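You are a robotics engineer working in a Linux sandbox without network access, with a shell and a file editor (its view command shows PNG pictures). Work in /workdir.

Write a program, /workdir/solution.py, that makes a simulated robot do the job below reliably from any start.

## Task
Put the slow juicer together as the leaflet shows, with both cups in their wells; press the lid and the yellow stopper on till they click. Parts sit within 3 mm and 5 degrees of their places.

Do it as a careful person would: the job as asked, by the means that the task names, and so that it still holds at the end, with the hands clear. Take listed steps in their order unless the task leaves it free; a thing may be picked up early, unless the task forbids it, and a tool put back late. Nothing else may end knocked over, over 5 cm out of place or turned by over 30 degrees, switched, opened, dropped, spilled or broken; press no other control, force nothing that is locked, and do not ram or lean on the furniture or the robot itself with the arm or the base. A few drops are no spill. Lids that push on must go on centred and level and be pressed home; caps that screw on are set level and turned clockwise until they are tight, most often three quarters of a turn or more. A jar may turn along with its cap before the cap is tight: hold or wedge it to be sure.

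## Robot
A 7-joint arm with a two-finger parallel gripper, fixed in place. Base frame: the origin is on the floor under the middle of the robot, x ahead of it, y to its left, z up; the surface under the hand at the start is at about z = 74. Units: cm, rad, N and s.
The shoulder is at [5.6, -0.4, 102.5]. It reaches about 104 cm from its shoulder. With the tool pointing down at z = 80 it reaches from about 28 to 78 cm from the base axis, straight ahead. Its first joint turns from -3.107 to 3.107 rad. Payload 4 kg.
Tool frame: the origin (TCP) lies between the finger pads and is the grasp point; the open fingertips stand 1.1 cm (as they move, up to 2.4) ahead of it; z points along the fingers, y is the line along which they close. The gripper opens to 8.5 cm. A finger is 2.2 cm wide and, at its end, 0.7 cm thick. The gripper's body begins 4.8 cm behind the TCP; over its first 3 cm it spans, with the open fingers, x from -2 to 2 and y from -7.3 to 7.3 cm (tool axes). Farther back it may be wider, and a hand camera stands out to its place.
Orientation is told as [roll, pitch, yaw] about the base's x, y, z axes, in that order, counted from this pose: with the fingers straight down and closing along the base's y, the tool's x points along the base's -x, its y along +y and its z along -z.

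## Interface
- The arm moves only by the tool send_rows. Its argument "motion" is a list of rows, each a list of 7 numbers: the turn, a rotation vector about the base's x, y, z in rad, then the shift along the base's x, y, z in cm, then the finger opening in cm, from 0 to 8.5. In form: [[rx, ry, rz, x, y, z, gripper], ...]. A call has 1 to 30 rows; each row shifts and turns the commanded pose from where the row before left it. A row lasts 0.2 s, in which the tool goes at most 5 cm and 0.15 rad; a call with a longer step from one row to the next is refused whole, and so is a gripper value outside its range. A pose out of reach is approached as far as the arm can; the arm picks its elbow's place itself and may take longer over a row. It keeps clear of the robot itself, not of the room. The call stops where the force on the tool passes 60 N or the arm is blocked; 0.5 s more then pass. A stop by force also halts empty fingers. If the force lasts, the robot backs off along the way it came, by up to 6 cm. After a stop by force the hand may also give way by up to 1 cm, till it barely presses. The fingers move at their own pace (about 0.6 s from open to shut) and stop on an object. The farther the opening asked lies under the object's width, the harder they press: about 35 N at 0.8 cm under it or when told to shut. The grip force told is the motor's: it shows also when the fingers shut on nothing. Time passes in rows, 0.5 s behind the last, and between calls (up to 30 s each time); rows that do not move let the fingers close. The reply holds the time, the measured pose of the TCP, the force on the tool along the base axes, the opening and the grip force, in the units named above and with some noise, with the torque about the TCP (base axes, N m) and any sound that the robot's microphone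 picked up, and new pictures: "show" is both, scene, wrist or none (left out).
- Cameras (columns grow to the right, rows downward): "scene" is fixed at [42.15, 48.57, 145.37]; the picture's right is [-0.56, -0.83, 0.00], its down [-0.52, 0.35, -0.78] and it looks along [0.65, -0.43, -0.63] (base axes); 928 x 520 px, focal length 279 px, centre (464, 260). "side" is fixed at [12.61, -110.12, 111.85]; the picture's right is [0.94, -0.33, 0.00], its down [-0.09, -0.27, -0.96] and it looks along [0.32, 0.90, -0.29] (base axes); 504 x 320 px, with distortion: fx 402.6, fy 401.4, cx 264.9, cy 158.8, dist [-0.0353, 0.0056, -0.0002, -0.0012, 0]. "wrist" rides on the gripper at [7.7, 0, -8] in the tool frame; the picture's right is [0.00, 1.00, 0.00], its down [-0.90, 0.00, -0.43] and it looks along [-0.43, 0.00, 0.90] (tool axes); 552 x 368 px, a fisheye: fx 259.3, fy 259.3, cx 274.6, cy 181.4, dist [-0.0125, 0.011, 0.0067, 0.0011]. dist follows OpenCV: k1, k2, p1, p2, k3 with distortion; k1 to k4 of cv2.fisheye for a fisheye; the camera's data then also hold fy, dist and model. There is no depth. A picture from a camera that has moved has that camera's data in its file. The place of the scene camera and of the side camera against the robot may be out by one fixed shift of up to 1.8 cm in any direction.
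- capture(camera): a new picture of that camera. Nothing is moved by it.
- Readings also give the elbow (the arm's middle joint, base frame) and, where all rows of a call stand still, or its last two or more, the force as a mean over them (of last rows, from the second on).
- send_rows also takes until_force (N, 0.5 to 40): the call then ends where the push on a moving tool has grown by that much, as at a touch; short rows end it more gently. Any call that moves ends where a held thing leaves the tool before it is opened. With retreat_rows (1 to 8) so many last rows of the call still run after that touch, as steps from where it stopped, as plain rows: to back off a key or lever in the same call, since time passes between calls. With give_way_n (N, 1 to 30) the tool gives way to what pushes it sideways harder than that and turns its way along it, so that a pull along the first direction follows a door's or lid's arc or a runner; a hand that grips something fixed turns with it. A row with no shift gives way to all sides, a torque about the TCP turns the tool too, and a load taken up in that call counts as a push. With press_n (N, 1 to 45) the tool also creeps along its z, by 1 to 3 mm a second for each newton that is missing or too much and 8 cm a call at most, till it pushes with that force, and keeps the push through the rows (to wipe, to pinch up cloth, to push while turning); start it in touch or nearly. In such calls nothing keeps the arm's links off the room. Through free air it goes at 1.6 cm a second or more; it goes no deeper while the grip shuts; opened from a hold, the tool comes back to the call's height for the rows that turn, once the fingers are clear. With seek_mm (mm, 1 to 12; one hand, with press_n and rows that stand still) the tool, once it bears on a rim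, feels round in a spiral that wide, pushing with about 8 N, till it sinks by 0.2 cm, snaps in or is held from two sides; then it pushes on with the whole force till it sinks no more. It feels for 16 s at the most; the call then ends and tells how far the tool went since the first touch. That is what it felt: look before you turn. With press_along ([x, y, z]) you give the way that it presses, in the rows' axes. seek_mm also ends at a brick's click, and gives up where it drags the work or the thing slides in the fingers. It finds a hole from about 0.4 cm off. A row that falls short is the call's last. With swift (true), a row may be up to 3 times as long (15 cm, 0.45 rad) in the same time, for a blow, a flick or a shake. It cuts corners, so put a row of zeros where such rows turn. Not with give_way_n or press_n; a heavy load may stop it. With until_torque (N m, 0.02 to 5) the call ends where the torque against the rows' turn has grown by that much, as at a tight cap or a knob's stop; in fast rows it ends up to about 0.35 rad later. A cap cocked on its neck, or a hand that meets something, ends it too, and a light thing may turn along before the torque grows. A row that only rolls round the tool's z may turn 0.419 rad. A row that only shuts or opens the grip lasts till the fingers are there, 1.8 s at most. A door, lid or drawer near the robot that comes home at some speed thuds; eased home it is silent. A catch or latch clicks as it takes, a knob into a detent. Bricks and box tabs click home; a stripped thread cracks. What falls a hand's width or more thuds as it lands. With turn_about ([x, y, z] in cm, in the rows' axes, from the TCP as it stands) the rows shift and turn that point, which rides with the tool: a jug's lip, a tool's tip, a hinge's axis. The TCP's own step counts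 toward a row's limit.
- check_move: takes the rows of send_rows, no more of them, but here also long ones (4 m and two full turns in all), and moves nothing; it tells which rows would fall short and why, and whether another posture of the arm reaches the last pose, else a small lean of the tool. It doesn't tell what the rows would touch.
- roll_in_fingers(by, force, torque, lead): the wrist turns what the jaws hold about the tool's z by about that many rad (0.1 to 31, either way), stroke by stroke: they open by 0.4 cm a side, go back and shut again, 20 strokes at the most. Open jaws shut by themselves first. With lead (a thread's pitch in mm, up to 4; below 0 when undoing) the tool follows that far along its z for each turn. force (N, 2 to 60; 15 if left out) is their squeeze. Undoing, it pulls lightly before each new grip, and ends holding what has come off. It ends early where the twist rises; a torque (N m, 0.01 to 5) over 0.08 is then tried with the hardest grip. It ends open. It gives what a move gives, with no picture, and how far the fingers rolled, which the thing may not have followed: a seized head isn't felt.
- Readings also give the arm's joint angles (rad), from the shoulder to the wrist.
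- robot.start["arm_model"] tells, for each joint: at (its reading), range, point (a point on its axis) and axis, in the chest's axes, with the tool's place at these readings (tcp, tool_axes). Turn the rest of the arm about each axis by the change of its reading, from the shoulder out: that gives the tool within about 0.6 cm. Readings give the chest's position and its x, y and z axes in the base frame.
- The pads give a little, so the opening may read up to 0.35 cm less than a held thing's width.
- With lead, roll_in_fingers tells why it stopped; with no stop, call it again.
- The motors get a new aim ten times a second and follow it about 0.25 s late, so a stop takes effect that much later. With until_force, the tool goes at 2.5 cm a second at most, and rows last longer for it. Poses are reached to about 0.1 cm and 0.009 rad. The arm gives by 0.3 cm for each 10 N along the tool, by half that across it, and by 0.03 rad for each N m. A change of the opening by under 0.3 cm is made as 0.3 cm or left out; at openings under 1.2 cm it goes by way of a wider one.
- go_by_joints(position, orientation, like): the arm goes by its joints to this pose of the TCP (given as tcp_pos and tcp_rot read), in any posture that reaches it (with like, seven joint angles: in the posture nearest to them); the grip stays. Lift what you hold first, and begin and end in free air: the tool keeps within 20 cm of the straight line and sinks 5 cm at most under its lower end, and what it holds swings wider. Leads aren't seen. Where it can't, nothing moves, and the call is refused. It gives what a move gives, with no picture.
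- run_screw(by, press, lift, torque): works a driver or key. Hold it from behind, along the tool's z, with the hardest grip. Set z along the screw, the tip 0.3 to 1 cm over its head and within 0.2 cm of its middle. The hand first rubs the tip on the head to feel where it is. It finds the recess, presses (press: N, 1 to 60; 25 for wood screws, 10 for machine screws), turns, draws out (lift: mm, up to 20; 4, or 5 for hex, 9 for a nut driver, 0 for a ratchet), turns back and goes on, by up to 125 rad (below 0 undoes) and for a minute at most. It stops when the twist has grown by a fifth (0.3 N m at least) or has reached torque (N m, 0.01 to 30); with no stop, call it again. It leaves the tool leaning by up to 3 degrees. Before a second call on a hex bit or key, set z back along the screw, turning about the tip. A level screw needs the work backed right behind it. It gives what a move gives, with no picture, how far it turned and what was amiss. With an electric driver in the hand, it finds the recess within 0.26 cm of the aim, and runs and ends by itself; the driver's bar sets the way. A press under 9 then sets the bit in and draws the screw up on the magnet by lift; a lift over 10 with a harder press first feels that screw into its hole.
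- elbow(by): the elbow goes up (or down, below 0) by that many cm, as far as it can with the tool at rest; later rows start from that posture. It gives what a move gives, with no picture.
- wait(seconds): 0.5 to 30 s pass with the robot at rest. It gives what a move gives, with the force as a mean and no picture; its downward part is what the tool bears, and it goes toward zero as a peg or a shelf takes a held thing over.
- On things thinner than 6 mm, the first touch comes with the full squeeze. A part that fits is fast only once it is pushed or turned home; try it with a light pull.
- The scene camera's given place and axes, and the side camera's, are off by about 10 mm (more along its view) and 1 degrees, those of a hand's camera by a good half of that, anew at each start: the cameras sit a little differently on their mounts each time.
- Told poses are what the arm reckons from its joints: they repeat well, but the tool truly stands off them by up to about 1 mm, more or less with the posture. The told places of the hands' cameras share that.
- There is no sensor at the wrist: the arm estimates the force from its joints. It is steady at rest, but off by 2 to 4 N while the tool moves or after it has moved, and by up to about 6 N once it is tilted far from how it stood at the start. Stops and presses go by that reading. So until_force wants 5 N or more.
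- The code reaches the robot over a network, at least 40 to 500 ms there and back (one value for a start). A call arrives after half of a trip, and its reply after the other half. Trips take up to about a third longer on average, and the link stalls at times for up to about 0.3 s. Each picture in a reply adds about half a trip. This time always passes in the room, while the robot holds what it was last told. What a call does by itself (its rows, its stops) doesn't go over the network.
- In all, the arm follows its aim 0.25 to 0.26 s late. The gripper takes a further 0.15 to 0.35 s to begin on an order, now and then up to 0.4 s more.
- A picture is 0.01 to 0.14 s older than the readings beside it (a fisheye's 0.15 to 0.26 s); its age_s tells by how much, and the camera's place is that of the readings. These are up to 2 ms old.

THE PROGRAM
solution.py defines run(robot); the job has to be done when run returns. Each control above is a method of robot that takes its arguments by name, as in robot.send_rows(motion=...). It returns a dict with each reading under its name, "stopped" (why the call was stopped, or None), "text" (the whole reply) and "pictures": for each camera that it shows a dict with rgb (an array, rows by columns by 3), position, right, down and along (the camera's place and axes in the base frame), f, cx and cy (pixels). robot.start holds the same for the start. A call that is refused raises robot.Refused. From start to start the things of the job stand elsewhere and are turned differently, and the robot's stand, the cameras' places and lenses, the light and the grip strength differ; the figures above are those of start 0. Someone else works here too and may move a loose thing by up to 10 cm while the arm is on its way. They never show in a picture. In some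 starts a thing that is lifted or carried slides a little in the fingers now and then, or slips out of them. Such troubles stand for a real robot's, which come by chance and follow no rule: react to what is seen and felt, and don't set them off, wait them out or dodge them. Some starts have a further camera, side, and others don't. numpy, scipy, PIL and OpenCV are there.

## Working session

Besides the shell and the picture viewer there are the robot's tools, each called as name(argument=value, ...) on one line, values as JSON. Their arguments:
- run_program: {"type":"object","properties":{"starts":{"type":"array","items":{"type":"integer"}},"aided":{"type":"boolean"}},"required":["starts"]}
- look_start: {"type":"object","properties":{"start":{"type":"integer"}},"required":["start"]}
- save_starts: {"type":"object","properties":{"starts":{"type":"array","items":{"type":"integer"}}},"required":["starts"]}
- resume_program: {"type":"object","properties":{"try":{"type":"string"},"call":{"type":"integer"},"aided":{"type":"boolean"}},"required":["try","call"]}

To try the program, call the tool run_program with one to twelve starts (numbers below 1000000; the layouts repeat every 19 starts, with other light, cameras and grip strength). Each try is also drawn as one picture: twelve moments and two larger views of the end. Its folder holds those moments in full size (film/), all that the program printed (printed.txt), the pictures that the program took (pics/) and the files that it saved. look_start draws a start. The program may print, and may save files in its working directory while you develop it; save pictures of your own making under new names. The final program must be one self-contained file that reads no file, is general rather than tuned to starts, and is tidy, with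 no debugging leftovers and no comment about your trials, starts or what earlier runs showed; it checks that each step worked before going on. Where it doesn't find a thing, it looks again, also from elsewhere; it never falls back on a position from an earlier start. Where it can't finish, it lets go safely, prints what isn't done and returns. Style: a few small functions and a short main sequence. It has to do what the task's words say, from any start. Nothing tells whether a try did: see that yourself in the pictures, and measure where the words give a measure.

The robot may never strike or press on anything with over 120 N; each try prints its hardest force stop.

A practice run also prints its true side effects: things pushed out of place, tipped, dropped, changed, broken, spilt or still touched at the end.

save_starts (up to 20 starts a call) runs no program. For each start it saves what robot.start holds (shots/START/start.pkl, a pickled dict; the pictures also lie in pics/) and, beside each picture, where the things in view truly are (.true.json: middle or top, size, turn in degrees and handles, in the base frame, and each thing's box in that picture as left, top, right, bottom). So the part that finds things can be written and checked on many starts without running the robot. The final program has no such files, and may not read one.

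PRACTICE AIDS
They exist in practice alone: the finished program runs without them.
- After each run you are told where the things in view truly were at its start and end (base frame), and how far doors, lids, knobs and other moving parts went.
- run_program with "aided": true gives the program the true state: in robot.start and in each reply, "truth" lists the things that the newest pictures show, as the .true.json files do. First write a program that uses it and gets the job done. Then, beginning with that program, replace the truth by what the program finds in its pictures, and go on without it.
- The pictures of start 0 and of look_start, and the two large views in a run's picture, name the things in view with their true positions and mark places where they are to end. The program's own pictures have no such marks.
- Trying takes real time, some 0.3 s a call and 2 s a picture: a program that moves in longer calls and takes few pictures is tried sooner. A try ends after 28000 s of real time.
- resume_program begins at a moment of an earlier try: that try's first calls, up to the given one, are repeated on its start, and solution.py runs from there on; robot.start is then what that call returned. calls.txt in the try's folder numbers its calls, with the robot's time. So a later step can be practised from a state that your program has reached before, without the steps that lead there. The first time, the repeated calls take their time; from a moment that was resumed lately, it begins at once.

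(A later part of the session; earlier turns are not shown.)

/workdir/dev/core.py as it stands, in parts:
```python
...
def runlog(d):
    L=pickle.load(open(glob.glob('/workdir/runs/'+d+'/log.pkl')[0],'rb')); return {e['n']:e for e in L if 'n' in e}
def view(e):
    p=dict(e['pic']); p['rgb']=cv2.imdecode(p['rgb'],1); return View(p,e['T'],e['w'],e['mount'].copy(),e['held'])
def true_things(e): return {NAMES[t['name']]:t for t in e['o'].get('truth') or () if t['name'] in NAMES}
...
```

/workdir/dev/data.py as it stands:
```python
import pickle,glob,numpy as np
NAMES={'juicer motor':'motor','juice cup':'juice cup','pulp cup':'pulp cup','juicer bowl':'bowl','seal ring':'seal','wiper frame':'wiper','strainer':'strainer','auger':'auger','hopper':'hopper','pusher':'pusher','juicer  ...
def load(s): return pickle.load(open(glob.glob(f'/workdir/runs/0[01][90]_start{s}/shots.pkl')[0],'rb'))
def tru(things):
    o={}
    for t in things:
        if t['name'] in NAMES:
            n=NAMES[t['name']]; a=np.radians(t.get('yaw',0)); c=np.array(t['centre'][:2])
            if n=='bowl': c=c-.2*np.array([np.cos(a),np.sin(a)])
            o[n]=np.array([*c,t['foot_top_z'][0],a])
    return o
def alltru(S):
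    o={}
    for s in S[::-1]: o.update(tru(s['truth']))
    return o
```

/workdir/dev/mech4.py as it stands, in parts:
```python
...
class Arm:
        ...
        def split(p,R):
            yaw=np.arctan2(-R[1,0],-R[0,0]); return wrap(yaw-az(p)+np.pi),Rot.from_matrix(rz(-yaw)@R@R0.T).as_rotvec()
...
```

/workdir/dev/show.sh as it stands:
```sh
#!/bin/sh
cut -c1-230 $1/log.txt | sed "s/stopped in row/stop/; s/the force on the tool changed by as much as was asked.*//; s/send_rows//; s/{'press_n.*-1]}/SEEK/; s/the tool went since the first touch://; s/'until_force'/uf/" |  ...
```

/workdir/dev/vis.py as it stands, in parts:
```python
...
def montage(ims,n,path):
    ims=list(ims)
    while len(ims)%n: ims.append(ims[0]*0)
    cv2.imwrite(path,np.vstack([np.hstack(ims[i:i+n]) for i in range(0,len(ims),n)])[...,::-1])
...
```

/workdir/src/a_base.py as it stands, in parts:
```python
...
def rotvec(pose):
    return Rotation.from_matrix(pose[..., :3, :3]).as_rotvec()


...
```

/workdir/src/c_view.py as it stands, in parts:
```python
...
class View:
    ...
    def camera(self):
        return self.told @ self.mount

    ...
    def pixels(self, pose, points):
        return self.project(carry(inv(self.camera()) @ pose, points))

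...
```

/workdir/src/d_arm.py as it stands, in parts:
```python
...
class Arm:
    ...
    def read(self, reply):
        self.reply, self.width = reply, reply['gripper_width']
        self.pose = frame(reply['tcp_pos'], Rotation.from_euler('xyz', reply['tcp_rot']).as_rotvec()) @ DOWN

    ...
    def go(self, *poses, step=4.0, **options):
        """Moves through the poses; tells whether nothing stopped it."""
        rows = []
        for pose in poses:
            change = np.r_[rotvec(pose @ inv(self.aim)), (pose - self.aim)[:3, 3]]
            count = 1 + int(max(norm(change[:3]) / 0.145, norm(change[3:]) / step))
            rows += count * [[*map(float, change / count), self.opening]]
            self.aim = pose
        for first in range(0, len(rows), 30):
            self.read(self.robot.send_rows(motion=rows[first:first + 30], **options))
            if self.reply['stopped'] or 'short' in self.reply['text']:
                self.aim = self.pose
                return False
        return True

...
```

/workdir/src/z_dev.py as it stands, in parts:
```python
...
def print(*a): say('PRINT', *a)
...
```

```bash
cd /workdir; for s in 39 41 42; do echo "##### $s"; cut -c1-200 runs/014_start$s/log.txt | sed "s/stopped in row/stop/; s/the force on the tool changed by as much as was asked.*//; s/send_rows//; s/{'press_n.*-1]}/SEEK/; s/the tool went since the first touch://; s/'until_force'/uf/" | tail -42; done
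```

```text
##### 39
  #33 in hand w 5.72 [ 0.08  0.02 -0.08  0.    0.01  0.01] err [0.11 0.03 0.  ] tilt 0/0
      motor fit 0.60 151
      motor err [ 0.06 -0.01 -0.03] tilt 0/0 goal [42.3  25.64 81.81]
   #35 110s  {uf: 6} [42.34 25.65 81.87] F [-1.9  0.   1.8] w 5.72 stop 8: 
      motor fit 0.61 201
  #41 seat [ 0.05 -0.02 -0.03] [-0. -0.  0.] 0.52 err [-0.01  0.06 -0.09] tilt 0/0
== #45 sight juice cup err [-0.05  0.08 -0.05] tilt 0/0 posture [ 61.43   1.05  -0.06 128.21]
   #47 132s  {uf: 8} [66.42 -4.15 81.52] F [-1.   0.3  2.5] w 8.00
picked w 5.72
  #51 in hand w 5.72 [ 0.14  0.   -0.05 -0.    0.01 -0.01] err [0.02 0.03 0.02] tilt 1/0
      motor fit 0.56 170
      motor err [0.01 0.02 0.  ] tilt 0/0 goal [51.01 42.88 81.98]
  #53 in hand w 5.72 [-0.02 -0.02 -0.02 -0.    0.    0.  ] err [ 0.05  0.12 -0.04] tilt 0/0
      motor fit 0.50 157
      motor err [-0.    0.02  0.02] tilt 0/0 goal [51.01 42.88 81.98]
   #55 148s  {uf: 6} [51.08 42.88 82.01] F [-1.3 -1.2  7.4] w 5.72
      motor fit 0.56 272
  #61 seat [-0.01  0.    0.04] [ 0. -0.  0.] 0.64 err [ 0.02  0.05 -0.04] tilt 0/0
== #65 sight bowl err [ 0.    0.04 -0.11] tilt 0/0 posture [ 60.25   1.    -1.14 128.3 ]
   #67 171s  {uf: 8} [27.29 55.7  80.16] F [-1.5 -0.9  2.6] w 2.96
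picked w 0.51
  #71 in hand w 0.51 [ 0.11  0.02 -0.02 -0.01 -0.   -0.03] err [ 0.02 -0.04 -0.17] tilt 0/0
      motor fit 0.59 184
      motor err [ 0.01 -0.03  0.02] tilt 0/0 goal [52.14 35.92 89.89]
  #73 in hand w 0.51 [ 0.03  0.02 -0.05  0.    0.   -0.01] err [ 0.01 -0.03 -0.16] tilt 0/0
      motor fit 0.59 186
      motor err [ 0.   -0.02  0.03] tilt 0/0 goal [52.12 35.89 89.85]
   #75 189s  {uf: 6} [52.07 35.9  93.46] F [ 0.7 -2.4 -4.6] w 0.51 stop 7: 
   #76 208s  SEEK [52.36 35.89 89.71] F [-2.7 -1.3  9. ] w 0.51  [0.24, 0.0, -0.03]
      motor fit 0.60 184
  #82 seat [ 0.02 -0.18 -0.14] [-0.    0.    0.01] 0.44 err [-0.11  0.06 -0.02] tilt 0/0
== #86 sight stopper err [ 0.03 -0.01 -0.04] tilt 0/0 posture [ 47.48   0.64  -0.2  133.52]
   #88 233s  {uf: 8} [52.31  9.05 76.65] F [-1.2 -0.2  2.5] w 4.01
PRINT the hand met something on its way to the stopper
find ['stopper'] [] -> 1 err [-0.    0.02 -0.08] tilt 0/0
== #103 sight stopper err [ 0.03 -0.04  0.01] tilt 0/0 posture [ 47.49   0.64   1.24 133.55]
   #105 273s  {uf: 8} [52.36  9.01 76.64] F [ 0.7 -2.2  2.9] w 4.01
PRINT the hand met something on its way to the stopper
   #109 282s  {} [ 34.46 -27.31 111.51] F [ 0.5 -0.2  0.9] w 4.01 out of reach, approached as far as the arm can: row 4 (row 4: the arm would meet the robot
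PRINT the arm was stopped on its way: None
PRINT Not done: the stopper could not be put in
end calls 110 t 282.90 real 426.67 cpu 46.01
##### 41
   #1 7s go_by_joints  [ 44.64   6.82 112.21] F [ 0.2 -0.5  0.3] w 8.53
find ['motor'] [] -> 1 err [ 0.    0.34 -0.37] tilt 0/0
find ['motor'] [] -> 1 err [ 0.29  0.01 -0.55] tilt 0/0
   #36 96s elbow  [47.38 13.24 97.67] F [ 1.7 -0.8 -2.3] w 8.53 out of reach, approached as far as the arm can: row 1
   #42 110s  {} [45.79 21.57 95.27] F [ 0.8  0.5 -0.1] w 8.53 out of reach, approached as far as the arm can: row 14 (row 14: joint 1 at its end (1 is a
PRINT Not done: the arm was stopped on its way: None
end calls 42 t 110.10 real 135.86 cpu 12.69
##### 42
      motor err [-0.08 -0.06  0.07] tilt 0/0 goal [ 51.91 -22.11  82.13]
   #39 119s  {uf: 6} [ 51.97 -22.23  82.19] F [-0.1  1.   0.9] w 5.60 stop 8: 
      motor fit 0.58 219
  #45 seat [ 0.02 -0.03  0.  ] [-0.   -0.   -0.02] 0.50 err [0.03 0.03 0.  ] tilt 0/0
== #49 sight juice cup err [-0.05 -0.02 -0.01] tilt 0/0 posture [ 67.06   1.23  -0.03 123.15]
   #51 140s  {uf: 8} [ 33.   -60.46  81.76] F [ 0.2  0.1 -0.7] w 8.01
picked w 5.60
  #55 in hand w 5.60 [ 0.14 -0.02  0.13 -0.    0.01 -0.  ] err [ 0.01 -0.1   0.02] tilt 1/0
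      motor fit 0.61 287
      motor err [-0.06 -0.09  0.06] tilt 0/0 goal [ 32.55 -23.94  82.21]
  #57 in hand w 5.60 [ 0.03  0.04  0.   -0.   -0.    0.01] err [ 0.05 -0.04  0.06] tilt 0/0
      motor fit 0.61 155
      motor err [-0.07 -0.08 -0.01] tilt 0/0 goal [ 32.53 -23.87  82.15]
   #59 156s  {uf: 6} [ 32.6  -23.9   82.23] F [ 0.8 -0.3  0.6] w 5.60 stop 8: 
      motor fit 0.58 216
  #65 seat [0.03 0.05 0.01] [-0.    0.   -0.01] 0.60 err [-0.03 -0.09 -0.03] tilt 0/0
== #69 sight bowl err [-0.02 -0.1  -0.06] tilt 0/0 posture [ 50.85   0.77   0.32 133.77]
   #71 179s  {uf: 8} [55.81  3.41 80.17] F [2.  0.7 0.4] w 2.97
picked w 0.48
  #75 in hand w 0.48 [-0.1  -0.02 -0.04 -0.    0.01 -0.01] err [ 0.02  0.1  -0.12] tilt 0/0
      motor fit 0.54 342
      motor err [-0.03 -0.04  0.03] tilt 0/0 goal [ 37.36 -25.8   89.88]
  #77 in hand w 0.48 [ 0.    0.    0.01  0.   -0.   -0.  ] err [-0.01  0.14 -0.2 ] tilt 0/0
      motor fit 0.55 332
      motor err [-0.05 -0.06  0.03] tilt 0/0 goal [ 37.33 -25.81  89.89]
   #79 196s  {uf: 6} [ 37.33 -25.82  90.32] F [ 1.   0.5 -1.6] w 0.48 stop 18: 
   #80 213s  SEEK [ 37.24 -25.73  89.76] F [5.5 9.4 6.5] w 0.48  [-0.05, 0.05, -0.5]
      motor fit 0.53 289
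  #86 seat [ 0.06  0.06 -0.09] [ 0.    0.   -0.01] 0.47 err [0.08 0.09 0.02] tilt 0/0
== #90 sight stopper err [-0.02 -0.06 -0.08] tilt 0/0 posture [ 44.93   0.43   0.09 134.37]
   #92 236s  {uf: 8} [ 33.13 -41.38  77.03] F [-0.3  0.3 -0.1] w 4.00
PRINT the hand met something on its way to the stopper
find ['stopper'] [] -> 1 err [ 0.07 -0.15 -0.06] tilt 0/0
== #108 sight stopper err [ 0.01 -0.09 -0.  ] tilt 0/0 posture [ 44.98   0.43   0.09 134.4 ]
   #110 274s  {uf: 8} [ 33.29 -41.39  77.26] F [ 0.7 -0.3 -0.4] w 4.00
PRINT the hand met something on its way to the stopper
find ['stopper'] [] -> 1 err [ 0.07 -0.16 -0.04] tilt 0/0
== #126 sight stopper err [-0.01 -0.08 -0.07] tilt 0/0 posture [ 44.95   0.43   0.09 134.37]
   #128 314s  {uf: 8} [ 33.19 -41.4   77.23] F [0.2 1.1 0.1] w 4.00
PRINT the hand met something on its way to the stopper
PRINT Not done: the stopper could not be put in
end calls 129 t 314.50 real 480.66 cpu 49.18
```

```bash
cd /workdir; cat > dev/calls.py <<'E'
import sys
exec(open('/workdir/dev/core.py').read())
L=runlog(sys.argv[1]); a,b=int(sys.argv[2]),int(sys.argv[3])
prev=None
for n in range(max(a-1,1),b+1):
    if n not in L: continue
    e=L[n]; o=e['o']
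    if e['call']=='capture': print(n,'capture'); continue
    s=''
    if e['call']=='send_rows':
        m=np.array(e['kw']['motion']); s='rows %d sum %s g %.1f'%(len(m),m[:,3:6].sum(0),m[-1,6])
        if prev is not None: s+=' miss %s'%(np.array(o['tcp_pos'])-prev-m[:,3:6].sum(0))
    prev=np.array(o['tcp_pos'])
    extra=[l[:200] for l in o['text'].split('\n') if not l.startswith(('t:', 'tcp', 'contact', 'wrist_t', 'gripper', 'joint', 'elbow', 'chest', 'mean force'))]
    print(n,e['call'][:5],s,'pos',prev,'F',np.array(o['contact_force']),'w',o['gripper_width'],'q',np.array(o.get('joint angles',o.get('joint_angles',0))),*extra)
E
python dev/calls.py 014_start39 74 110; python dev/calls.py 014_start42 78 93
```

```text
73 capture
74 send_ rows 1 sum [-0.02 -0.02  0.05] g 0.0 pos [52.14 35.91 94.94] F [0.5 1.3 0.4] w 0.51 q [ 0.45  0.78 -0.46  1.08  0.32  1.35  1.  ]
75 send_ rows 19 sum [ 0.   0.  -5.5] g 0.0 miss [-0.07 -0.01  4.02] pos [52.07 35.9  93.46] F [ 0.7 -2.4 -4.6] w 0.51 q [ 0.45  0.79 -0.46  1.11  0.33  1.31  0.99] stopped in row 7: the force on the tool changed by as much as was asked; the commanded pose now lies on the row's line, as far along as the tool got
76 send_ rows 3 sum [0. 0. 0.] g 0.0 miss [ 0.29 -0.01 -3.75] pos [52.36 35.89 89.71] F [-2.7 -1.3  9. ] w 0.51 q [ 0.44  0.84 -0.45  1.13  0.33  1.26  1.01] the tool went since the first touch: [0.24, 0.0, -0.03]
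77 send_ rows 1 sum [0. 0. 0.] g 3.0 miss [-0.01  0.03  0.  ] pos [52.35 35.92 89.71] F [-0.3 -0.7  1.4] w 3.0 q [ 0.44  0.84 -0.45  1.13  0.33  1.26  1.01]
78 send_ rows 3 sum [0.09 0.   3.  ] g 3.0 miss [ 0.09 -0.16 -0.54] pos [52.53 35.76 92.17] F [-0.1  0.6  1.3] w 3.0 q [ 0.44  0.82 -0.46  1.09  0.32  1.32  1.02]
79 send_ rows 7 sum [-7.01 -1.95  4.18] g 3.0 miss [-0.06  0.   -0.01] pos [45.46 33.81 96.34] F [-0.3 -0.3  1.2] w 3.0 q [ 0.43  0.62 -0.49  1.35  0.29  1.25  0.94]
80 capture
81 send_ rows 7 sum [ 6.71  1.95 -2.04] g 3.0 miss [ 0.04 -0.03 -0.05] pos [52.21 35.73 94.25] F [ 0.2 -0.7  1.5] w 3.0 q [ 0.45  0.78 -0.45  1.1   0.32  1.33  1.  ]
82 capture
83 send_ rows 19 sum [  0.06 -33.67  -5.64] g 4.0 miss [0.06 0.03 0.03] pos [52.33  2.09 88.64] F [0.6 0.7 1.8] w 4.01 q [ 0.05  0.53  0.01  1.69  0.    0.92 -0.04]
84 capture
85 send_ rows 7 sum [-0.  7. -2.] g 4.0 miss [-0.03  0.02 -0.06] pos [52.3   9.11 86.58] F [-1.3 -2.7  1.8] w 4.01 q [ 0.2   0.58  0.    1.69  0.    0.88 -0.18]
86 capture
87 send_ rows 5 sum [ 0.02 -0.04  0.07] g 4.0 miss [-0.01  0.03 -0.05] pos [52.31  9.1  86.6 ] F [-1.2 -2.6  2.1] w 4.01 q [ 0.2   0.58  0.    1.69  0.    0.88 -0.18]
88 send_ rows 21 sum [  0.   0. -10.] g 4.0 miss [ 0.   -0.05  0.05] pos [52.31  9.05 76.65] F [-1.2 -0.2  2.5] w 4.01 q [ 0.19  0.76  0.    1.76  0.    0.63 -0.18]
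89 send_ rows 1 sum [0. 0. 0.] g 4.0 miss [0.01 0.01 0.  ] pos [52.32  9.06 76.65] F [-1.   0.   2.1] w 4.01 q [ 0.19  0.76  0.    1.76  0.    0.62 -0.18]
90 send_ rows 23 sum [-20.97 -39.29  34.96] g 4.0 miss [-0.04  0.06 -0.04] pos [ 31.31 -30.17 111.57] F [1.1 0.1 1.9] w 4.01 q [-0.42 -0.19  0.37  1.92  0.14  0.89 -0.13]
91 capture
92 send_ rows 11 sum [11.67 16.66 -0.  ] g 4.0 miss [ 0.06 -0.07  0.02] pos [ 43.04 -13.58 111.59] F [0.7 0.9 0.9] w 4.01 q [-0.18 -0.17  0.14  1.92  0.05  0.87 -0.04]
93 capture
94 send_ rows 11 sum [ 1.77 20.26  0.  ] g 4.0 miss [-0.    0.03 -0.05] pos [ 44.81   6.71 111.54] F [ 2.6 -0.1 -1. ] w 4.01 q [ 0.06 -0.16 -0.09  1.91 -0.03  0.88  0.04]
95 capture
96 send_ rows 11 sum [-8.6  18.43  0.  ] g 4.0 miss [-0.02  0.06 -0.02] pos [ 36.19  25.2  111.52] F [ 0.8 -2.5  1. ] w 4.01 q [ 0.29 -0.17 -0.32  1.9  -0.11  0.88  0.13]
97 capture
98 send_ rows 11 sum [-16.66  11.67  -0.  ] g 4.0 miss [ 0.02 -0.05  0.04] pos [ 19.55  36.82 111.56] F [-0.1 -2.9  2.6] w 4.01 q [ 0.53 -0.19 -0.54  1.9  -0.21  0.9   0.23]
99 capture
100 send_ rows 20 sum [ 32.76 -34.7  -22.99] g 4.0 miss [ 0.   -0.01 -0.03] pos [52.31  2.11 88.54] F [-1.9 -0.7  0.8] w 4.01 q [-0.04  0.54 -0.12  1.68  0.07  0.92 -0.1 ]
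101 capture
102 send_ rows 7 sum [-0.  7. -2.] g 4.0 miss [-0.03  0.03  0.  ] pos [52.28  9.14 86.54] F [ 1.3 -0.4  1.5] w 4.01 q [ 0.12  0.59 -0.11  1.68  0.08  0.88 -0.25]
103 capture
104 send_ rows 16 sum [ 0.03 -0.06  0.09] g 4.0 miss [ 0.05 -0.04  0.05] pos [52.36  9.04 86.68] F [-1.6  0.4  1.7] w 4.01 q [-0.14  0.64 -0.52  1.67  0.39  0.92  0.92]
105 send_ rows 21 sum [  0.  -0. -10.] g 4.0 miss [ 0.   -0.03 -0.04] pos [52.36  9.01 76.64] F [ 0.7 -2.2  2.9] w 4.01 q [-0.07  0.81 -0.41  1.76  0.49  0.68  0.84]
106 send_ rows 1 sum [0. 0. 0.] g 4.0 miss [0. 0. 0.] pos [52.36  9.01 76.64] F [ 0.6 -2.3  3. ] w 4.01 q [-0.07  0.81 -0.41  1.76  0.49  0.68  0.84]
107 send_ rows 28 sum [-20.97 -39.26  34.9 ] g 4.0 miss [ 0.   -0.03 -0.02] pos [ 31.39 -30.28 111.52] F [ 2.6 -0.6  0.7] w 4.01 q [-1.07 -0.16 -0.16  1.91 -0.06  0.87  0.08]
108 capture
109 send_ rows 11 sum [11.67 16.66 -0.  ] g 4.0 miss [ -8.6  -13.69  -0.01] pos [ 34.46 -27.31 111.51] F [ 0.5 -0.2  0.9] w 4.01 q [-1.11 -0.16 -0.28  1.91 -0.09  0.87  0.11] out of reach, approached as far as the arm can: row 4 (row 4: the arm would meet the robot's body; short by 1.6 cm and 0.035 rad)
110 send_ rows 1 sum [0. 0. 0.] g 4.0 miss [-0.01  0.    0.  ] pos [ 34.45 -27.31 111.51] F [ 1.  -0.2  0.4] w 4.01 q [-1.11 -0.16 -0.28  1.91 -0.09  0.87  0.11]
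77 capture
78 send_ rows 1 sum [ 0.05 -0.01  0.07] g 0.0 pos [ 37.33 -25.85  94.96] F [ 1.9  1.3 -2. ] w 0.48 q [-0.89  0.35 -0.26  1.77  0.1   1.04 -0.49]
79 send_ rows 19 sum [ 0.   0.  -5.5] g 0.0 miss [0.   0.03 0.86] pos [ 37.33 -25.82  90.32] F [ 1.   0.5 -1.6] w 0.48 q [-0.9   0.42 -0.27  1.85  0.13  0.9  -0.53] stopped in row 18: the force on the tool changed by as much as was asked; the commanded pose now lies on the row's line, as far along as the tool got
80 send_ rows 3 sum [0. 0. 0.] g 0.0 miss [-0.09  0.09 -0.56] pos [ 37.24 -25.73  89.76] F [5.5 9.4 6.5] w 0.48 q [-0.88  0.43 -0.24  1.85  0.1   0.89 -0.52] the tool went since the first touch: [-0.05, 0.05, -0.5]
81 send_ rows 1 sum [0. 0. 0.] g 3.0 miss [-0.01  0.02  0.  ] pos [ 37.23 -25.71  89.76] F [0.1 0.6 0. ] w 3.0 q [-0.88  0.43 -0.24  1.85  0.11  0.89 -0.52]
82 send_ rows 2 sum [-0.   -0.07  3.  ] g 3.0 miss [-0.36 -0.59 -0.27] pos [ 36.87 -26.37  92.49] F [ 0.6  1.3 -1.5] w 3.0 q [-0.9   0.39 -0.24  1.81  0.09  0.97 -0.49]
83 send_ rows 7 sum [-6.11 -3.29  4.12] g 3.0 miss [-0.01  0.06 -0.03] pos [ 30.75 -29.6   96.58] F [0.7 0.1 0.3] w 3.0 q [-1.03  0.29 -0.2   1.8   0.07  1.07 -0.3 ]
84 capture
85 send_ rows 7 sum [ 6.21  3.24 -1.98] g 3.0 miss [-0.01  0.    0.01] pos [ 36.95 -26.36  94.61] F [ 0.8 -0.2 -0.2] w 3.0 q [-0.87  0.36 -0.22  1.77  0.09  1.03 -0.48]
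86 capture
87 send_ rows 9 sum [ 0.78 -9.33 -1.14] g 4.0 miss [-0.01 -0.05 -0.06] pos [ 37.72 -35.74  93.41] F [1.  0.9 0.1] w 4.0 q [-1.01  0.43 -0.25  1.72  0.17  0.86 -0.23]
88 capture
89 send_ rows 7 sum [-5.37 -4.5  -6.51] g 4.0 miss [0.03 0.05 0.02] pos [ 32.38 -40.19  86.92] F [ 1.9  1.8 -0.6] w 4.0 q [-1.15  0.53 -0.22  1.81  0.18  0.67 -0.09]
90 capture
91 send_ rows 5 sum [-0.09  0.09  0.02] g 4.0 miss [ 0.01 -0.04  0.  ] pos [ 32.3  -40.14  86.94] F [ 2.5  1.2 -0.2] w 4.0 q [-1.15  0.53 -0.22  1.81  0.18  0.67 -0.09]
92 send_ rows 21 sum [ 0.91 -1.19 -9.89] g 4.0 miss [-0.08 -0.05 -0.02] pos [ 33.13 -41.38  77.03] F [-0.3  0.3 -0.1] w 4.0 q [-1.09  0.73 -0.14  1.84  0.22  0.44 -0.13]
93 send_ rows 1 sum [0. 0. 0.] g 4.0 miss [-0.01  0.    0.03] pos [ 33.12 -41.38  77.06] F [-0.2  0.1 -0.2] w 4.0 q [-1.09  0.73 -0.14  1.84  0.22  0.44 -0.13]
```

```bash
cd /workdir; python dev/calls.py 014_start41 1 42 | grep -v capture | cut -c1-330; python - <<'E'
import pickle,glob
s=pickle.load(open(sorted(glob.glob('/workdir/shots/*/start.pkl'))[0],'rb'))
print(s['arm_model']); print(s.keys())
E
```

```text
1 go_by  pos [ 44.64   6.82 112.21] F [ 0.2 -0.5  0.3] w 8.53 q [-0.04 -0.17 -0.16  1.89 -0.06  0.9   0.07]
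2 send_ rows 18 sum [-13.38 -36.92   0.02] g 8.5 miss [-0.01 -0.02  0.02] pos [ 31.25 -30.12 112.25] F [0.5 0.8 0.4] w 8.53 q [-0.38 -0.2   0.4   1.91  0.15  0.9  -0.15]
4 send_ rows 11 sum [11.67 16.66 -0.  ] g 8.5 miss [ 0.1   0.02 -0.03] pos [ 43.02 -13.44 112.22] F [ 1.8 -0.5 -0.6] w 8.53 q [-0.14 -0.18  0.17  1.9   0.06  0.89 -0.06]
6 send_ rows 11 sum [ 1.77 20.26  0.  ] g 8.5 miss [ 0.02 -0.    0.01] pos [ 44.81   6.82 112.23] F [-0.2  0.5 -0.7] w 8.53 q [ 0.09 -0.17 -0.07  1.89 -0.02  0.89  0.02]
8 send_ rows 11 sum [-8.6  18.43  0.  ] g 8.5 miss [-0.   -0.03  0.02] pos [ 36.21  25.22 112.25] F [1.5 0.5 0.3] w 8.53 q [ 0.33 -0.17 -0.29  1.89 -0.11  0.9   0.12]
10 send_ rows 11 sum [-16.66  11.67  -0.  ] g 8.5 miss [-0.04  0.07 -0.03] pos [ 19.51  36.96 112.22] F [ 2.4  0.8 -1. ] w 8.53 q [ 0.56 -0.19 -0.52  1.89 -0.2   0.91  0.21]
12 send_ rows 15 sum [ 21.23 -22.28 -12.56] g 8.5 miss [-0.03 -0.01  0.02] pos [40.71 14.67 99.68] F [-0.1 -0.6  0.3] w 8.53 q [ 0.18 -0.07 -0.19  2.24 -0.07  0.47  0.08]
14 send_ rows 22 sum [11.46  3.09 -1.79] g 8.5 miss [ 0.07 -0.01  0.  ] pos [52.24 17.75 97.89] F [ 1.4 -0.6  0.6] w 8.53 q [ 0.24  0.51 -0.2   1.42  0.1   1.23  1.65]
16 send_ rows 15 sum [-3.57 -5.67 -7.27] g 8.5 miss [-0.01 -0.04 -0.  ] pos [48.66 12.04 90.62] F [ 1.1 -0.1 -0.1] w 8.53 q [-0.13  0.4  -0.2   1.96 -0.47  0.67  1.51]
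18 send_ rows 23 sum [3.79 6.63 7.31] g 8.5 miss [-0.    0.05 -0.07] pos [52.45 18.72 97.86] F [ 1.8  0.6 -0.6] w 8.53 q [ 0.54  0.6   0.39  1.29 -0.3   1.42 -0.53]
20 send_ rows 20 sum [-3.96 10.99 -3.59] g 8.5 miss [-0.01 -0.01  0.09] pos [48.48 29.7  94.36] F [ 0.8  0.8 -1. ] w 8.53 q [ 1.23  0.89  0.8   1.16 -0.07  1.48 -1.88]
22 send_ rows 30 sum [-17.12 -59.79  17.9 ] g 8.5 miss [-0.06  0.03 -0.08] pos [ 31.3  -30.06 112.18] F [ 0.5 -0.3 -0.2] w 8.53 q [ 0.64 -0.52  0.92  1.93  0.75  1.15 -0.75]
23 send_ rows 1 sum [0. 0. 0.] g 8.5 miss [ 0.02  0.02 -0.01] pos [ 31.32 -30.04 112.17] F [ 0.5 -0.3 -0.2] w 8.53 q [ 0.64 -0.51  0.92  1.93  0.75  1.15 -0.75]
25 send_ rows 11 sum [11.67 16.66 -0.  ] g 8.5 miss [ 0.01 -0.03 -0.02] pos [ 43.   -13.41 112.15] F [1.7 0.9 0. ] w 8.53 q [ 0.99 -0.41  0.89  1.92  0.61  1.04 -0.6 ]
27 send_ rows 11 sum [ 1.77 20.26  0.  ] g 8.5 miss [ 0.02  0.04 -0.01] pos [ 44.79   6.89 112.14] F [0.7 0.9 0.6] w 8.53 q [ 1.28 -0.32  0.8   1.92  0.45  0.96 -0.45]
29 send_ rows 11 sum [-8.6  18.43  0.  ] g 8.5 miss [ 0.03 -0.03 -0.05] pos [ 36.22  25.29 112.09] F [-1.6  0.1 -0.2] w 8.53 q [ 1.56 -0.25  0.66  1.92  0.3   0.93 -0.29]
31 send_ rows 11 sum [-16.66  11.67  -0.  ] g 8.5 miss [-0.03 -0.01  0.04] pos [ 19.53  36.95 112.13] F [ 0.9 -0.3  0.4] w 8.53 q [ 1.83 -0.21  0.47  1.92  0.2   0.9  -0.19]
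33 send_ rows 16 sum [ 16.19 -26.23 -12.74] g 8.5 miss [-0.03  0.    0.04] pos [35.69 10.72 99.43] F [1.1 0.7 0.5] w 8.53 q [ 1.24 -0.34  0.64  2.39  0.57  0.6  -0.63]
35 send_ rows 22 sum [11.6   2.47 -1.79] g 8.5 miss [ 0.02 -0.    0.  ] pos [47.31 13.19 97.64] F [-0.1  1.1 -2.1] w 8.53 q [ 2.6  -0.81  1.64  1.67  0.82  1.45  0.99]
36 elbow  pos [47.38 13.24 97.67] F [ 1.7 -0.8 -2.3] w 8.53 q [ 2.98 -0.4   2.56  1.66  0.24  1.15  1.57] out of reach, approached as far as the arm can: row 1
38 send_ rows 14 sum [-3.87 -5.47 -7.27] g 8.5 miss [-0.03 -0.05 -0.07] pos [43.48  7.72 90.33] F [ 2.1 -1.2  0.2] w 8.53 q [ 2.37 -0.38  2.36  2.16 -0.2   0.57  1.36]
40 send_ rows 23 sum [4.14 6.42 7.31] g 8.5 miss [-0.01  0.05 -0.09] pos [47.61 14.19 97.55] F [-0.7 -0.4 -1.7] w 8.53 q [ 2.85 -0.55  2.33  1.54  0.28  1.3  -0.99]
42 send_ rows 21 sum [-3.37 11.19 -3.59] g 8.5 miss [ 1.55 -3.81  1.31] pos [45.79 21.57 95.27] F [ 0.8  0.5 -0.1] w 8.53 q [ 3.06 -0.92  1.67  1.66  1.1   1.69 -2.54] out of reach, approached as far as the arm can: row 14 (row 14: joint 1 at its end (1 is at the shoulder); short by 0.6 cm and 0.052 rad)
{'at': [-0.79081, 0.25761, 0.01012, 1.50814, -0.00279, 1.37514, -2.34084], 'range': [[-3.05433, 3.05433], [-2.19911, 2.19911], [-3.05433, 3.05433], [0.03491, 2.53073], [-3.05433, 3.05433], [-2.04204, 2.04204], [-3.05433, 3.05433]], 'point': [[6.0, 0.0, -12.84], [5.62, -0.38, 0.0], [8.93, -4.64, 20.34], [13.16, -8.01, 40.69], [27.85, -22.25, 36.65], [35.1, -29.7, 34.59], [35.12, -29.69, 17.85]], 'axis': [[0.0, 0.0, 1.0], [0.7109, 0.7033, 0.0], [-0.1792, 0.1812, -0.967], [0.7178, 0.6963, -0.0026], [-0.6827, 0.7045, 0.1937], [0.7182, 0.6959, 0.0002], [-0.0006, 0.0003, 1.0]], 'slides': [False, False, False, False, False, False, False], 'tcp': [35.13, -29.69, 3.64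], 'tool_axes': [[-1.0, 0.0005, -0.0006], [0.0005, 1.0, -0.0003], [0.0006, -0.0003, -1.0]]}
dict_keys(['stopped', 'text', 't', 'tcp_pos', 'tcp_rot', 'contact_force', 'wrist_torque', 'gripper_width', 'gripper_force', 'joint angles', 'elbow', 'chest position', 'chest axes', 'pictures', 'arm_model'])
```

```bash
cd /workdir; for s in 40 43 44 45; do echo "##### $s"; cut -c1-200 runs/014_start$s/log.txt | sed "s/stopped in row/stop/; s/the force on the tool changed by as much as was asked.*//; s/send_rows//; s/{'press_n.*-1]}/SEEK/; s/the tool went since the first touch://; s/'until_force'/uf/" | grep -n -A3 -B3 "PRINT\|Traceback\|Error" | grep -v "motor fit\|motor err" | head -50; done
```

```text
##### 40
131-  #250 seat [ 0.01 -0.1  -0.13] [ 0.    0.   -0.02] 0.40 err [0.17 0.02 0.11] tilt 0/0
132-== #254 sight pusher err [-0.08 -0.02 -0.01] tilt 0/0 posture [ 61.43   1.07  -0.05 128.69]
133-   #256 502s  {uf: 8} [65.96 -5.23 82.06] F [-1.5  1.6  1. ] w 4.48
134:PRINT the hand met something on its way to the pusher
135-find ['pusher'] [] -> 1 err [-0.02 -0.02  0.02] tilt 0/0
136-== #272 sight pusher err [-0.08 -0.04 -0.01] tilt 0/0 posture [ 61.43   1.07  -0.05 128.69]
137-   #274 536s  {uf: 8} [65.96 -5.19 82.04] F [-1.8  1.5  1.6] w 4.48
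138:PRINT the hand met something on its way to the pusher
139-find ['pusher'] [] -> 1 err [-26.75  20.69  -0.32] tilt 0/0
140:Traceback (most recent call last):
141-  File "solution.py", line 938, in run
142-    try: _run(SPY)
143-         ~~~~^^^^^
--
170-  File "solution.py", line 886, in <genexpr>
171-    t = ' '.join(np.array2string(np.asarray(x), precision=2, suppress_small=True, max_line_width=300) if isinstance(x, (np.ndarray, list, tuple)) else '%.2f' % x if isinstance(x, float) else str(x) fo
172-                                 ~~~~~~~~~~^^^
173:ValueError: setting an array element with a sequence. The requested array has an inhomogeneous shape after 1 dimensions. The detected shape was (2,) + inhomogeneous part.
174-
175-end calls 289 t 561.90 real 920.68 cpu 96.71
##### 43
81-  #154 seat [-0.04 -0.2   0.2 ] [0.   0.07 0.07] 0.38 err [-0.18 -0.03 -0.37] tilt 0/4
82-== #158 sight strainer err [-0.11  0.09 -0.12] tilt 0/0 posture [ 66.3    1.22   0.11 124.49]
83-   #160 368s  {uf: 8} [ 53.72 -45.19  82.27] F [ 0.5 -0.2  0.4] w 2.00
84:PRINT the hand met something on its way to the strainer
85-find ['strainer'] [] -> 1 err [-0.01  0.   -0.16] tilt 0/0
86-== #176 sight strainer err [-0.11  0.07 -0.16] tilt 0/0 posture [ 66.3    1.22   0.11 124.47]
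87-   #178 406s  {uf: 8} [ 53.73 -45.16  82.21] F [ 0.1 -0.7  0.1] w 2.00
88:PRINT the hand met something on its way to the strainer
89-find ['strainer'] [] -> 1 err [-0.04 -0.05 -0.2 ] tilt 0/0
90-   #191 435s  {} [ 63.46 -22.88  92.49] F [-0.2  0.2  1.7] w 2.00 out of reach, approached as far as the arm can: row 3 (row 3: joint 1 at its end (1 is at 
91:PRINT the arm was stopped on its way: None
92:PRINT Not done: the strainer could not be put in
93-end calls 192 t 435.50 real 717.61 cpu 63.80
##### 44
66-  #137 seat [ 0.07 -0.04  0.03] [-0.01 -0.03 -0.01] 0.59 err [0.12 0.   0.01] tilt 0/0
67-== #141 sight wiper err [ 0.11 -0.03 -0.03] tilt 0/0 posture [ 40.65   0.6   -0.03 138.59]
68-   #143 311s  {uf: 8} [17.53 36.75 81.14] F [0.1 2.5 0.7] w 1.99
69:PRINT the hand met something on its way to the wiper
70-find ['wiper'] [] -> 1 err [ 0.09  0.1  -0.15] tilt 0/0
71-== #159 sight wiper err [ 0.1  -0.04 -0.07] tilt 0/0 posture [ 40.65   0.6   -0.03 138.58]
72-   #161 346s  {uf: 8} [17.57 36.75 81.05] F [-2.4 -1.6  2.2] w 1.99
73:PRINT the hand met something on its way to the wiper
74-find ['wiper'] [] -> 1 err [ 0.09  0.1  -0.22] tilt 0/0
75-== #177 sight wiper err [ 0.1  -0.05 -0.06] tilt 0/0 posture [ 40.63   0.6   -0.03 138.59]
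76-   #179 380s  {uf: 8} [17.57 36.73 81.07] F [-0.2  2.8  1.9] w 1.99
77:PRINT the hand met something on its way to the wiper
78:PRINT Not done: the wiper could not be put in
79-end calls 180 t 380.60 real 625.96 cpu 59.39
##### 45
101-   #195 394s  SEEK [ 46.94 -13.64  94.49] F [-1.8  4.9  8. ] w 3.13  [0.42, -0.19, -0.12]
102-   #196 396s  {} [ 46.97 -13.89  98.32] F [ 1.7 -0.1 -0.4] w 0.00 stop 5: the held thing left the tool; the commanded pose is now the measured one
103-   TRUTH ('auger', {'name': 'auger', 'centre': [46.8, -13.5, 89.0], 'size': [5.4, 5.4, 7.4], 'yaw': -67.0, 'tilt': 0, 'foot_top_z': [85.3, 92.7]})
104:PRINT the auger is not in the fingers
105-find ['auger'] [] -> 0
106-find ['auger'] [] -> 0
107-find ['auger'] [] -> 0
108-find ['auger'] [] -> 0
109-find ['auger'] [] -> 0
110:PRINT the auger was not found
111-find ['auger'] [] -> 0
112-find ['auger'] [] -> 0
113-find ['auger'] [] -> 0
114-find ['auger'] [] -> 0
115-find ['auger'] [] -> 0
116:PRINT the auger was not found
117:PRINT Not done: the auger could not be put in
118-end calls 311 t 604.40 real 883.90 cpu 87.71
```

```bash
cd /workdir; cut -c1-200 runs/014_start45/log.txt | sed "s/stopped in row/stop/; s/the force on the tool changed by as much as was asked.*//; s/send_rows//; s/{'press_n.*-1]}/SEEK/; s/the tool went since the first touch://; s/'until_force'/uf/" | grep -v "motor fit" | sed -n 1,85p
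```

```text
   #1 8s go_by_joints  [ 44.7    6.85 112.28] F [0.5 0.9 1.3] w 8.53
find ['motor'] [] -> 1 err [-0.16  0.66 -0.22] tilt 0/0
   #21 56s elbow  [51.28 -2.87 94.41] F [ 0.1 -0.7 -0.2] w 8.53 out of reach, approached as far as the arm can: row 1
find ['pulp cup' 'juice cup' 'bowl'] [] -> 11 err [-0.04 -0.01 -0.11] tilt 0/0
bearings [ 0.05 -0.41 -0.06 -0.    0.01 -0.  ] missing  err [ 0.02 -0.01  0.09] tilt 0/0
== #27 sight pulp cup err [0.06 0.09 0.04] tilt 0/0 posture [ 52.79   0.83   0.02 133.39]
   #29 95s  {uf: 8} [32.72 44.48 81.22] F [ 0.9 -0.8  1.8] w 7.99
picked w 5.72
  #34 in hand w 5.69 [-0.04 -0.01 -0.01 -0.   -0.   -0.01] err [ 0.02 -0.04 -0.04] tilt 0/0
      motor err [ 0.01 -0.01  0.11] tilt 0/0 goal [ 37.15 -14.01  82.12]
  #36 in hand w 5.69 [-0.01  0.03 -0.   -0.    0.   -0.  ] err [-0.05 -0.04  0.01] tilt 0/0
      motor err [ 0.03  0.07 -0.02] tilt 0/0 goal [ 37.2  -13.92  81.99]
   #38 112s  {uf: 6} [ 37.18 -13.93  82.05] F [ 2.3 -0.6  2.4] w 5.69 stop 8: 
  #44 seat [-0.1   0.02  0.01] [-0.    0.   -0.01] 0.56 err [-0.   -0.07 -0.02] tilt 0/0
== #48 sight juice cup err [ 0.    0.03 -0.  ] tilt 0/0 posture [ 54.68   0.88   0.02 132.59]
   #50 130s  {uf: 8} [ 31.94 -47.11  81.71] F [1.9 0.5 1.8] w 8.03
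picked w 5.72
  #54 in hand w 5.72 [ 0.02  0.    0.12 -0.    0.01 -0.01] err [ 0.07 -0.02  0.05] tilt 0/0
      motor err [0.02 0.01 0.09] tilt 0/0 goal [ 56.49 -13.03  82.23]
  #56 in hand w 5.72 [-0.01  0.02 -0.03  0.    0.   -0.  ] err [ 0.13 -0.05  0.05] tilt 0/1
      motor err [ 0.04 -0.04  0.05] tilt 0/0 goal [ 56.52 -13.04  82.15]
   #59 145s  {uf: 6} [ 56.51 -13.    82.27] F [2.2 0.5 1.2] w 5.72 stop 8: 
  #65 seat [-0.01  0.02  0.04] [-0.   -0.   -0.01] 0.68 err [ 0.11 -0.01  0.02] tilt 0/0
== #69 sight bowl err [ 0.01 -0.01 -0.01] tilt 0/0 posture [ 59.5    0.98  -1.28 128.89]
   #71 167s  {uf: 8} [57.81 27.67 80.24] F [1.7 0.2 0.6] w 2.95
picked w 0.50
  #75 in hand w 0.50 [ 0.03 -0.    0.01  0.01  0.01  0.01] err [ 0.03 -0.07 -0.04] tilt 0/0
      motor err [-0.04 -0.    0.02] tilt 0/0 goal [42.52 -9.69 89.92]
  #77 in hand w 0.50 [ 0.02 -0.05 -0.04  0.    0.   -0.  ] err [ 0.01 -0.05 -0.01] tilt 0/0
      motor err [-0.09  0.04 -0.  ] tilt 0/0 goal [42.5  -9.7  89.86]
   #81 187s  {uf: 6} [42.55 -9.68 89.91] F [ 1.9  0.  -1.7] w 0.50 stop 19: 
  #87 seat [ 0.01 -0.03  0.01] [-0.   -0.    0.01] 0.50 err [-0.03  0.02 -0.05] tilt 0/0
== #91 sight stopper err [0.   0.   0.11] tilt 0/0 posture [ 38.92   0.46   0.01 136.63]
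   #93 210s  {uf: 8} [ 32.74 -27.68  77.27] F [0.8 0.4 0.7] w 4.00
picked w 1.94
  #97 in hand w 1.94 [-0.17  0.01  0.01  0.01  0.05  0.03] err [-0.04 -0.03 -0.08] tilt 3/1
      motor err [-0.01  0.02  0.08] tilt 0/0 goal [ 54.93 -13.09  89.55]
  #99 in hand w 2.16 [ 0.14  0.05 -0.17  0.   -0.01 -0.09] err [ 0.05 -0.09  0.05] tilt 1/2
      motor err [ 0.13 -0.06  0.11] tilt 0/0 goal [ 54.92 -13.1   89.41]
   #103 223s  {uf: 6} [ 54.9  -13.07  89.51] F [-0.1  1.1  3.4] w 2.27 stop 9: 
   #110 229s  {} [ 55.02 -13.12  88.98] F [-3.1  1.8 21.7] w 2.27 heard: snap
  #116 seat [0.08 0.06 0.15] [ 0.02 -0.    0.02] 0.57 err [ 0.07 -0.08 -0.01] tilt 0/0
== #120 sight seal err [-0.03  0.03  0.03] tilt 0/0 posture [ 45.33   0.58   0.02 134.14]
   #122 251s  {uf: 8} [ 41.29 -27.94  76.88] F [1.1 0.4 1.1] w 4.79
picked w 3.02
  #126 in hand w 3.02 [-0.07 -0.03  0.08 -0.    0.01  0.01] err [-0.07  0.06 -0.11] tilt 1/0
      motor err [ 0.    0.05 -0.03] tilt 0/0 goal [ 46.85 -13.5   87.78]
  #128 in hand w 3.02 [ 0.01 -0.   -0.02 -0.   -0.01  0.01] err [-0.04  0.04 -0.05] tilt 0/1
      motor err [0.01 0.07 0.02] tilt 0/0 goal [ 46.85 -13.48  87.82]
   #131 266s  {uf: 6} [ 46.75 -13.43  87.72] F [1.  0.2 1.9] w 3.74 stop 14: 
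  #137 seat [ 0.04 -0.06  0.1 ] [-0.    0.    0.02] 0.61 err [ 0.01  0.07 -0.03] tilt 0/0
== #141 sight wiper err [-0.01  0.02 -0.04] tilt 0/0 posture [ 36.86   0.53  -0.41 139.76]
   #143 286s  {uf: 8} [40.16  9.49 81.63] F [ 1.1 -0.4  1.6] w 1.94
picked w 0.43
  #147 in hand w 0.43 [-0.01  0.03  0.01 -0.   -0.    0.  ] err [ 0.02  0.06 -0.06] tilt 0/0
      motor err [-0.    0.03  0.  ] tilt 0/0 goal [ 46.41 -18.27  92.54]
  #149 in hand w 0.43 [-0.    0.    0.01  0.   -0.    0.  ] err [ 0.01  0.06 -0.04] tilt 0/0
      motor err [-0.05 -0.03 -0.03] tilt 0/0 goal [ 46.36 -18.33  92.51]
   #153 305s  {uf: 6} [ 46.42 -18.34  92.54] F [1.1 0.  0.9] w 0.43 stop 19: 
  #159 seat [ 0.01 -0.06  0.03] [ 0. -0. -0.] 0.49 err [-0.01  0.02 -0.06] tilt 0/0
== #163 sight strainer err [-0.   -0.01 -0.  ] tilt 0/0 posture [ 54.65   0.9   -0.02 133.18]
   #165 327s  {uf: 8} [ 52.73 -25.95  82.77] F [ 2.4 -1.1  1.1] w 2.02
picked w 0.50
  #169 in hand w 0.50 [-0.08 -0.09  0.07  0.   -0.   -0.01] err [-0.01 -0.04 -0.05] tilt 1/0
      motor err [0.03 0.02 0.01] tilt 0/0 goal [47.79 -9.37 93.72]
  #171 in hand w 0.50 [ 0.01  0.   -0.03  0.   -0.   -0.  ] err [-0.02 -0.02 -0.06] tilt 0/0
      motor err [ 0.03 -0.    0.1 ] tilt 0/0 goal [47.79 -9.39 93.78]
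   #173 342s  {uf: 6} [47.92 -9.39 93.65] F [0.7 0.4 3.1] w 0.50
  #179 seat [ 0.14 -0.04 -0.04] [-0.   -0.01 -0.04] 0.67 err [-0.07  0.02  0.06] tilt 0/0
== #183 sight auger err [-0.03 -0.05  0.06] tilt 0/0 posture [ 52.12   0.85   0.03 134.54]
   #185 361s  {uf: 8} [ 40.94 -37.07  82.9 ] F [ 2.  -0.5  1.2] w 5.00
picked w 3.17
  #189 in hand w 3.13 [ 0.21 -0.1   0.16 -0.01 -0.01 -0.03] err [0.31 0.   0.66] tilt 1/0
      motor err [-0.02  0.    0.02] tilt 0/0 goal [ 46.55 -13.51  93.78]
  #191 in hand w 3.13 [ 0.1  -0.04  0.14 -0.01 -0.02 -0.02] err [ 0.28 -0.1   0.49] tilt 2/0
      motor err [-0.02  0.02 -0.02] tilt 0/0 goal [ 46.43 -13.49  93.88]
   #194 377s  {uf: 6} [ 46.55 -13.47  94.57] F [ 2.6 -0.1  2.2] w 3.13 stop 14: 
   #195 394s  SEEK [ 46.94 -13.64  94.49] F [-1.8  4.9  8. ] w 3.13  [0.42, -0.19, -0.12]
   #196 396s  {} [ 46.97 -13.89  98.32] F [ 1.7 -0.1 -0.4] w 0.00 stop 5: the held thing left the tool; the commanded pose is now the measured one
   TRUTH ('auger', {'name': 'auger', 'centre': [46.8, -13.5, 89.0], 'size': [5.4, 5.4, 7.4], 'yaw': -67.0, 'tilt': 0, 'foot_top_z': [85.3, 92.7]})
PRINT the auger is not in the fingers
find ['auger'] [] -> 0
find ['auger'] [] -> 0
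find ['auger'] [] -> 0
find ['auger'] [] -> 0
```

```bash
cd /workdir; cut -c1-200 runs/014_start43/log.txt | sed "s/stopped in row/stop/; s/the force on the tool changed by as much as was asked.*//; s/send_rows//; s/{'press_n.*-1]}/SEEK/; s/the tool went since the first touch://; s/'until_force'/uf/" | sed -n 1,50p
```

```text
   #1 7s go_by_joints  [ 44.67   6.82 112.28] F [ 0.1 -0.3 -0.1] w 8.53
find ['motor'] [] -> 1 err [ 0.57 -0.15 -0.17] tilt 0/0
   #21 58s elbow  [ 44.43 -17.13  94.33] F [-1.1 -0.4 -1.5] w 8.53 out of reach, approached as far as the arm can: row 1
find ['pulp cup' 'juice cup' 'bowl'] [] -> 11 err [-0.13  0.14 -0.2 ] tilt 0/0
bearings [-0.31  0.46  0.4  -0.01  0.01 -0.  ] missing  err [-0.02  0.06  0.01] tilt 0/0
== #27 sight pulp cup err [-0.19 -0.1  -0.14] tilt 0/0 posture [ 38.64   0.55  -0.02 138.95]
   #29 98s  {uf: 8} [35.1  23.42 81.1 ] F [0.3 0.4 0.5] w 8.00
picked w 5.71
  #33 in hand w 5.63 [ 0.07 -0.   -0.05 -0.01 -0.   -0.  ] err [-0.13 -0.02 -0.15] tilt 1/0
      motor fit 0.60 190
      motor err [-0.02  0.1   0.04] tilt 0/0 goal [ 45.   -21.29  82.01]
  #35 in hand w 5.63 [ 0.04  0.02 -0.08  0.02  0.01 -0.  ] err [-0.02  0.03 -0.11] tilt 1/0
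      motor fit 0.55 131
      motor err [-0.1   0.11  0.02] tilt 0/0 goal [ 44.89 -21.24  81.91]
   #37 114s  {uf: 6} [ 44.96 -21.24  81.94] F [0.2 0.6 1.1] w 5.63 stop 8: 
      motor fit 0.58 222
  #43 seat [-0.08 -0.05 -0.04] [-0.   -0.   -0.04] 0.51 err [-0.06 -0.01 -0.07] tilt 0/0
== #47 sight juice cup err [-0.01  0.07 -0.17] tilt 0/0 posture [ 68.18   1.12   0.05 121.64]
   #49 135s  {uf: 8} [ 30.31 -67.81  81.64] F [-0.7 -0.1  0.2] w 8.00
picked w 5.63
  #53 in hand w 5.60 [ 0.08  0.   -0.49  0.    0.05 -0.01] err [0.03 0.07 0.02] tilt 3/2
      motor fit 0.50 309
      motor err [-0.04  0.01 -0.02] tilt 0/0 goal [ 26.37 -27.5   81.65]
  #55 in hand w 5.60 [-0.    0.01 -0.12 -0.   -0.01 -0.01] err [0.04 0.1  0.02] tilt 0/1
      motor fit 0.60 144
      motor err [-0.09  0.06 -0.03] tilt 0/0 goal [ 26.32 -27.42  81.52]
   #57 150s  {uf: 6} [ 26.35 -27.47  81.73] F [2.1 1.1 1.8] w 5.60 stop 8: 
      motor fit 0.56 223
  #63 seat [0.   0.05 0.02] [0.   0.   0.01] 0.58 err [-0.05  0.04 -0.09] tilt 0/0
== #67 sight bowl err [-0.12  0.03 -0.18] tilt 0/0 posture [ 47.07   0.69   0.21 135.38]
   #69 172s  {uf: 8} [52.12  3.7  80.09] F [-1.8 -0.6  0.2] w 2.99
picked w 0.35
  #73 in hand w 0.35 [-0.13 -0.01 -0.02 -0.   -0.   -0.01] err [-0.02  0.2  -0.26] tilt 0/0
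      motor fit 0.51 317
      motor err [-0.03  0.07 -0.02] tilt 0/0 goal [ 31.19 -27.71  89.84]
  #75 in hand w 0.35 [-0.04 -0.01  0.01 -0.    0.   -0.  ] err [-0.02  0.22 -0.21] tilt 0/0
      motor fit 0.52 299
      motor err [-0.04  0.11 -0.  ] tilt 0/0 goal [ 31.2  -27.71  89.87]
   #77 189s  {uf: 6} [ 31.17 -27.73  90.38] F [-0.3  0.7 -0.7] w 0.35 stop 18: 
   #78 206s  SEEK [ 31.15 -27.68  89.95] F [1.4 0.  5.9] w 0.35  [-0.04, 0.04, -0.36]
      motor fit 0.51 281
  #84 seat [-0.06 -0.01  0.29] [ 0.08 -0.    0.04] 0.44 err [-0.01 -0.1  -0.46] tilt 0/4
== #88 sight stopper err [-0.01  0.05 -0.07] tilt 0/0 posture [ 49.71   0.53   0.08 132.42]
   #90 228s  {uf: 8} [ 30.13 -48.29  77.09] F [ 1.7 -0.1 -0.8] w 4.00
picked w 1.88
  #94 in hand w 1.88 [-0.13 -0.01 -0.17 -0.    0.07 -0.  ] err [-0.08  0.03 -0.22] tilt 3/1
      motor fit 0.30 309
      motor err [-0.06  0.17 -0.01] tilt 0/0 goal [ 28.09 -27.01  89.43]
  #96 in hand w 2.15 [-0.01 -0.01 -0.03 -0.   -0.01  0.  ] err [-0.14  0.04 -0.2 ] tilt 1/4
      motor fit 0.27 204
```

```bash
cd /workdir; cat > /tmp/a1.py <<'E'
exec(open('/workdir/dev/core.py').read())
ims=[]
for s in (43,45,40):
    L=runlog('014_start%d'%s); caps=[e for e in L.values() if 'pic' in e]
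    e=caps[10]; M=e['things']['motor']; print(s,rotvec(M),true_things(e).get('motor'))
    for c in caps[5:10]:
        c['mount']=e['mount']; v=view(c); u=v.pixels(M,np.array([[0,0,9.]]))[0]
        h=2600/norm(v.camera()[:3,3]-M[:3,3]-(0,0,9))
        im=cv2.resize(cv2.getRectSubPix(v.picture['rgb'],(int(h*1.6),)*2,(u.real,u.imag)),(330,330),interpolation=cv2.INTER_CUBIC); ims.append(im)
montage(ims,5,'/tmp/m.png')
E
python /tmp/a1.py
```

```text
43 [-0.   -0.   -2.82] {'name': 'juicer motor', 'centre': [35.9, -24.5, 80.9], 'size': [26.4, 12.4, 13.9], 'yaw': 19.0, 'tilt': 0, 'foot_top_z': [74.0, 87.9]}
45 [0.   0.   0.05] {'name': 'juicer motor', 'centre': [46.8, -13.5, 80.9], 'size': [26.4, 12.4, 13.9], 'yaw': 3.0, 'tilt': 0, 'foot_top_z': [74.0, 87.9]}
40 [-0.   -0.   -2.28] {'name': 'juicer motor', 'centre': [58.4, 24.7, 80.9], 'size': [26.4, 12.4, 13.9], 'yaw': -130.0, 'tilt': 0, 'foot_top_z': [74.0, 87.9]}
```

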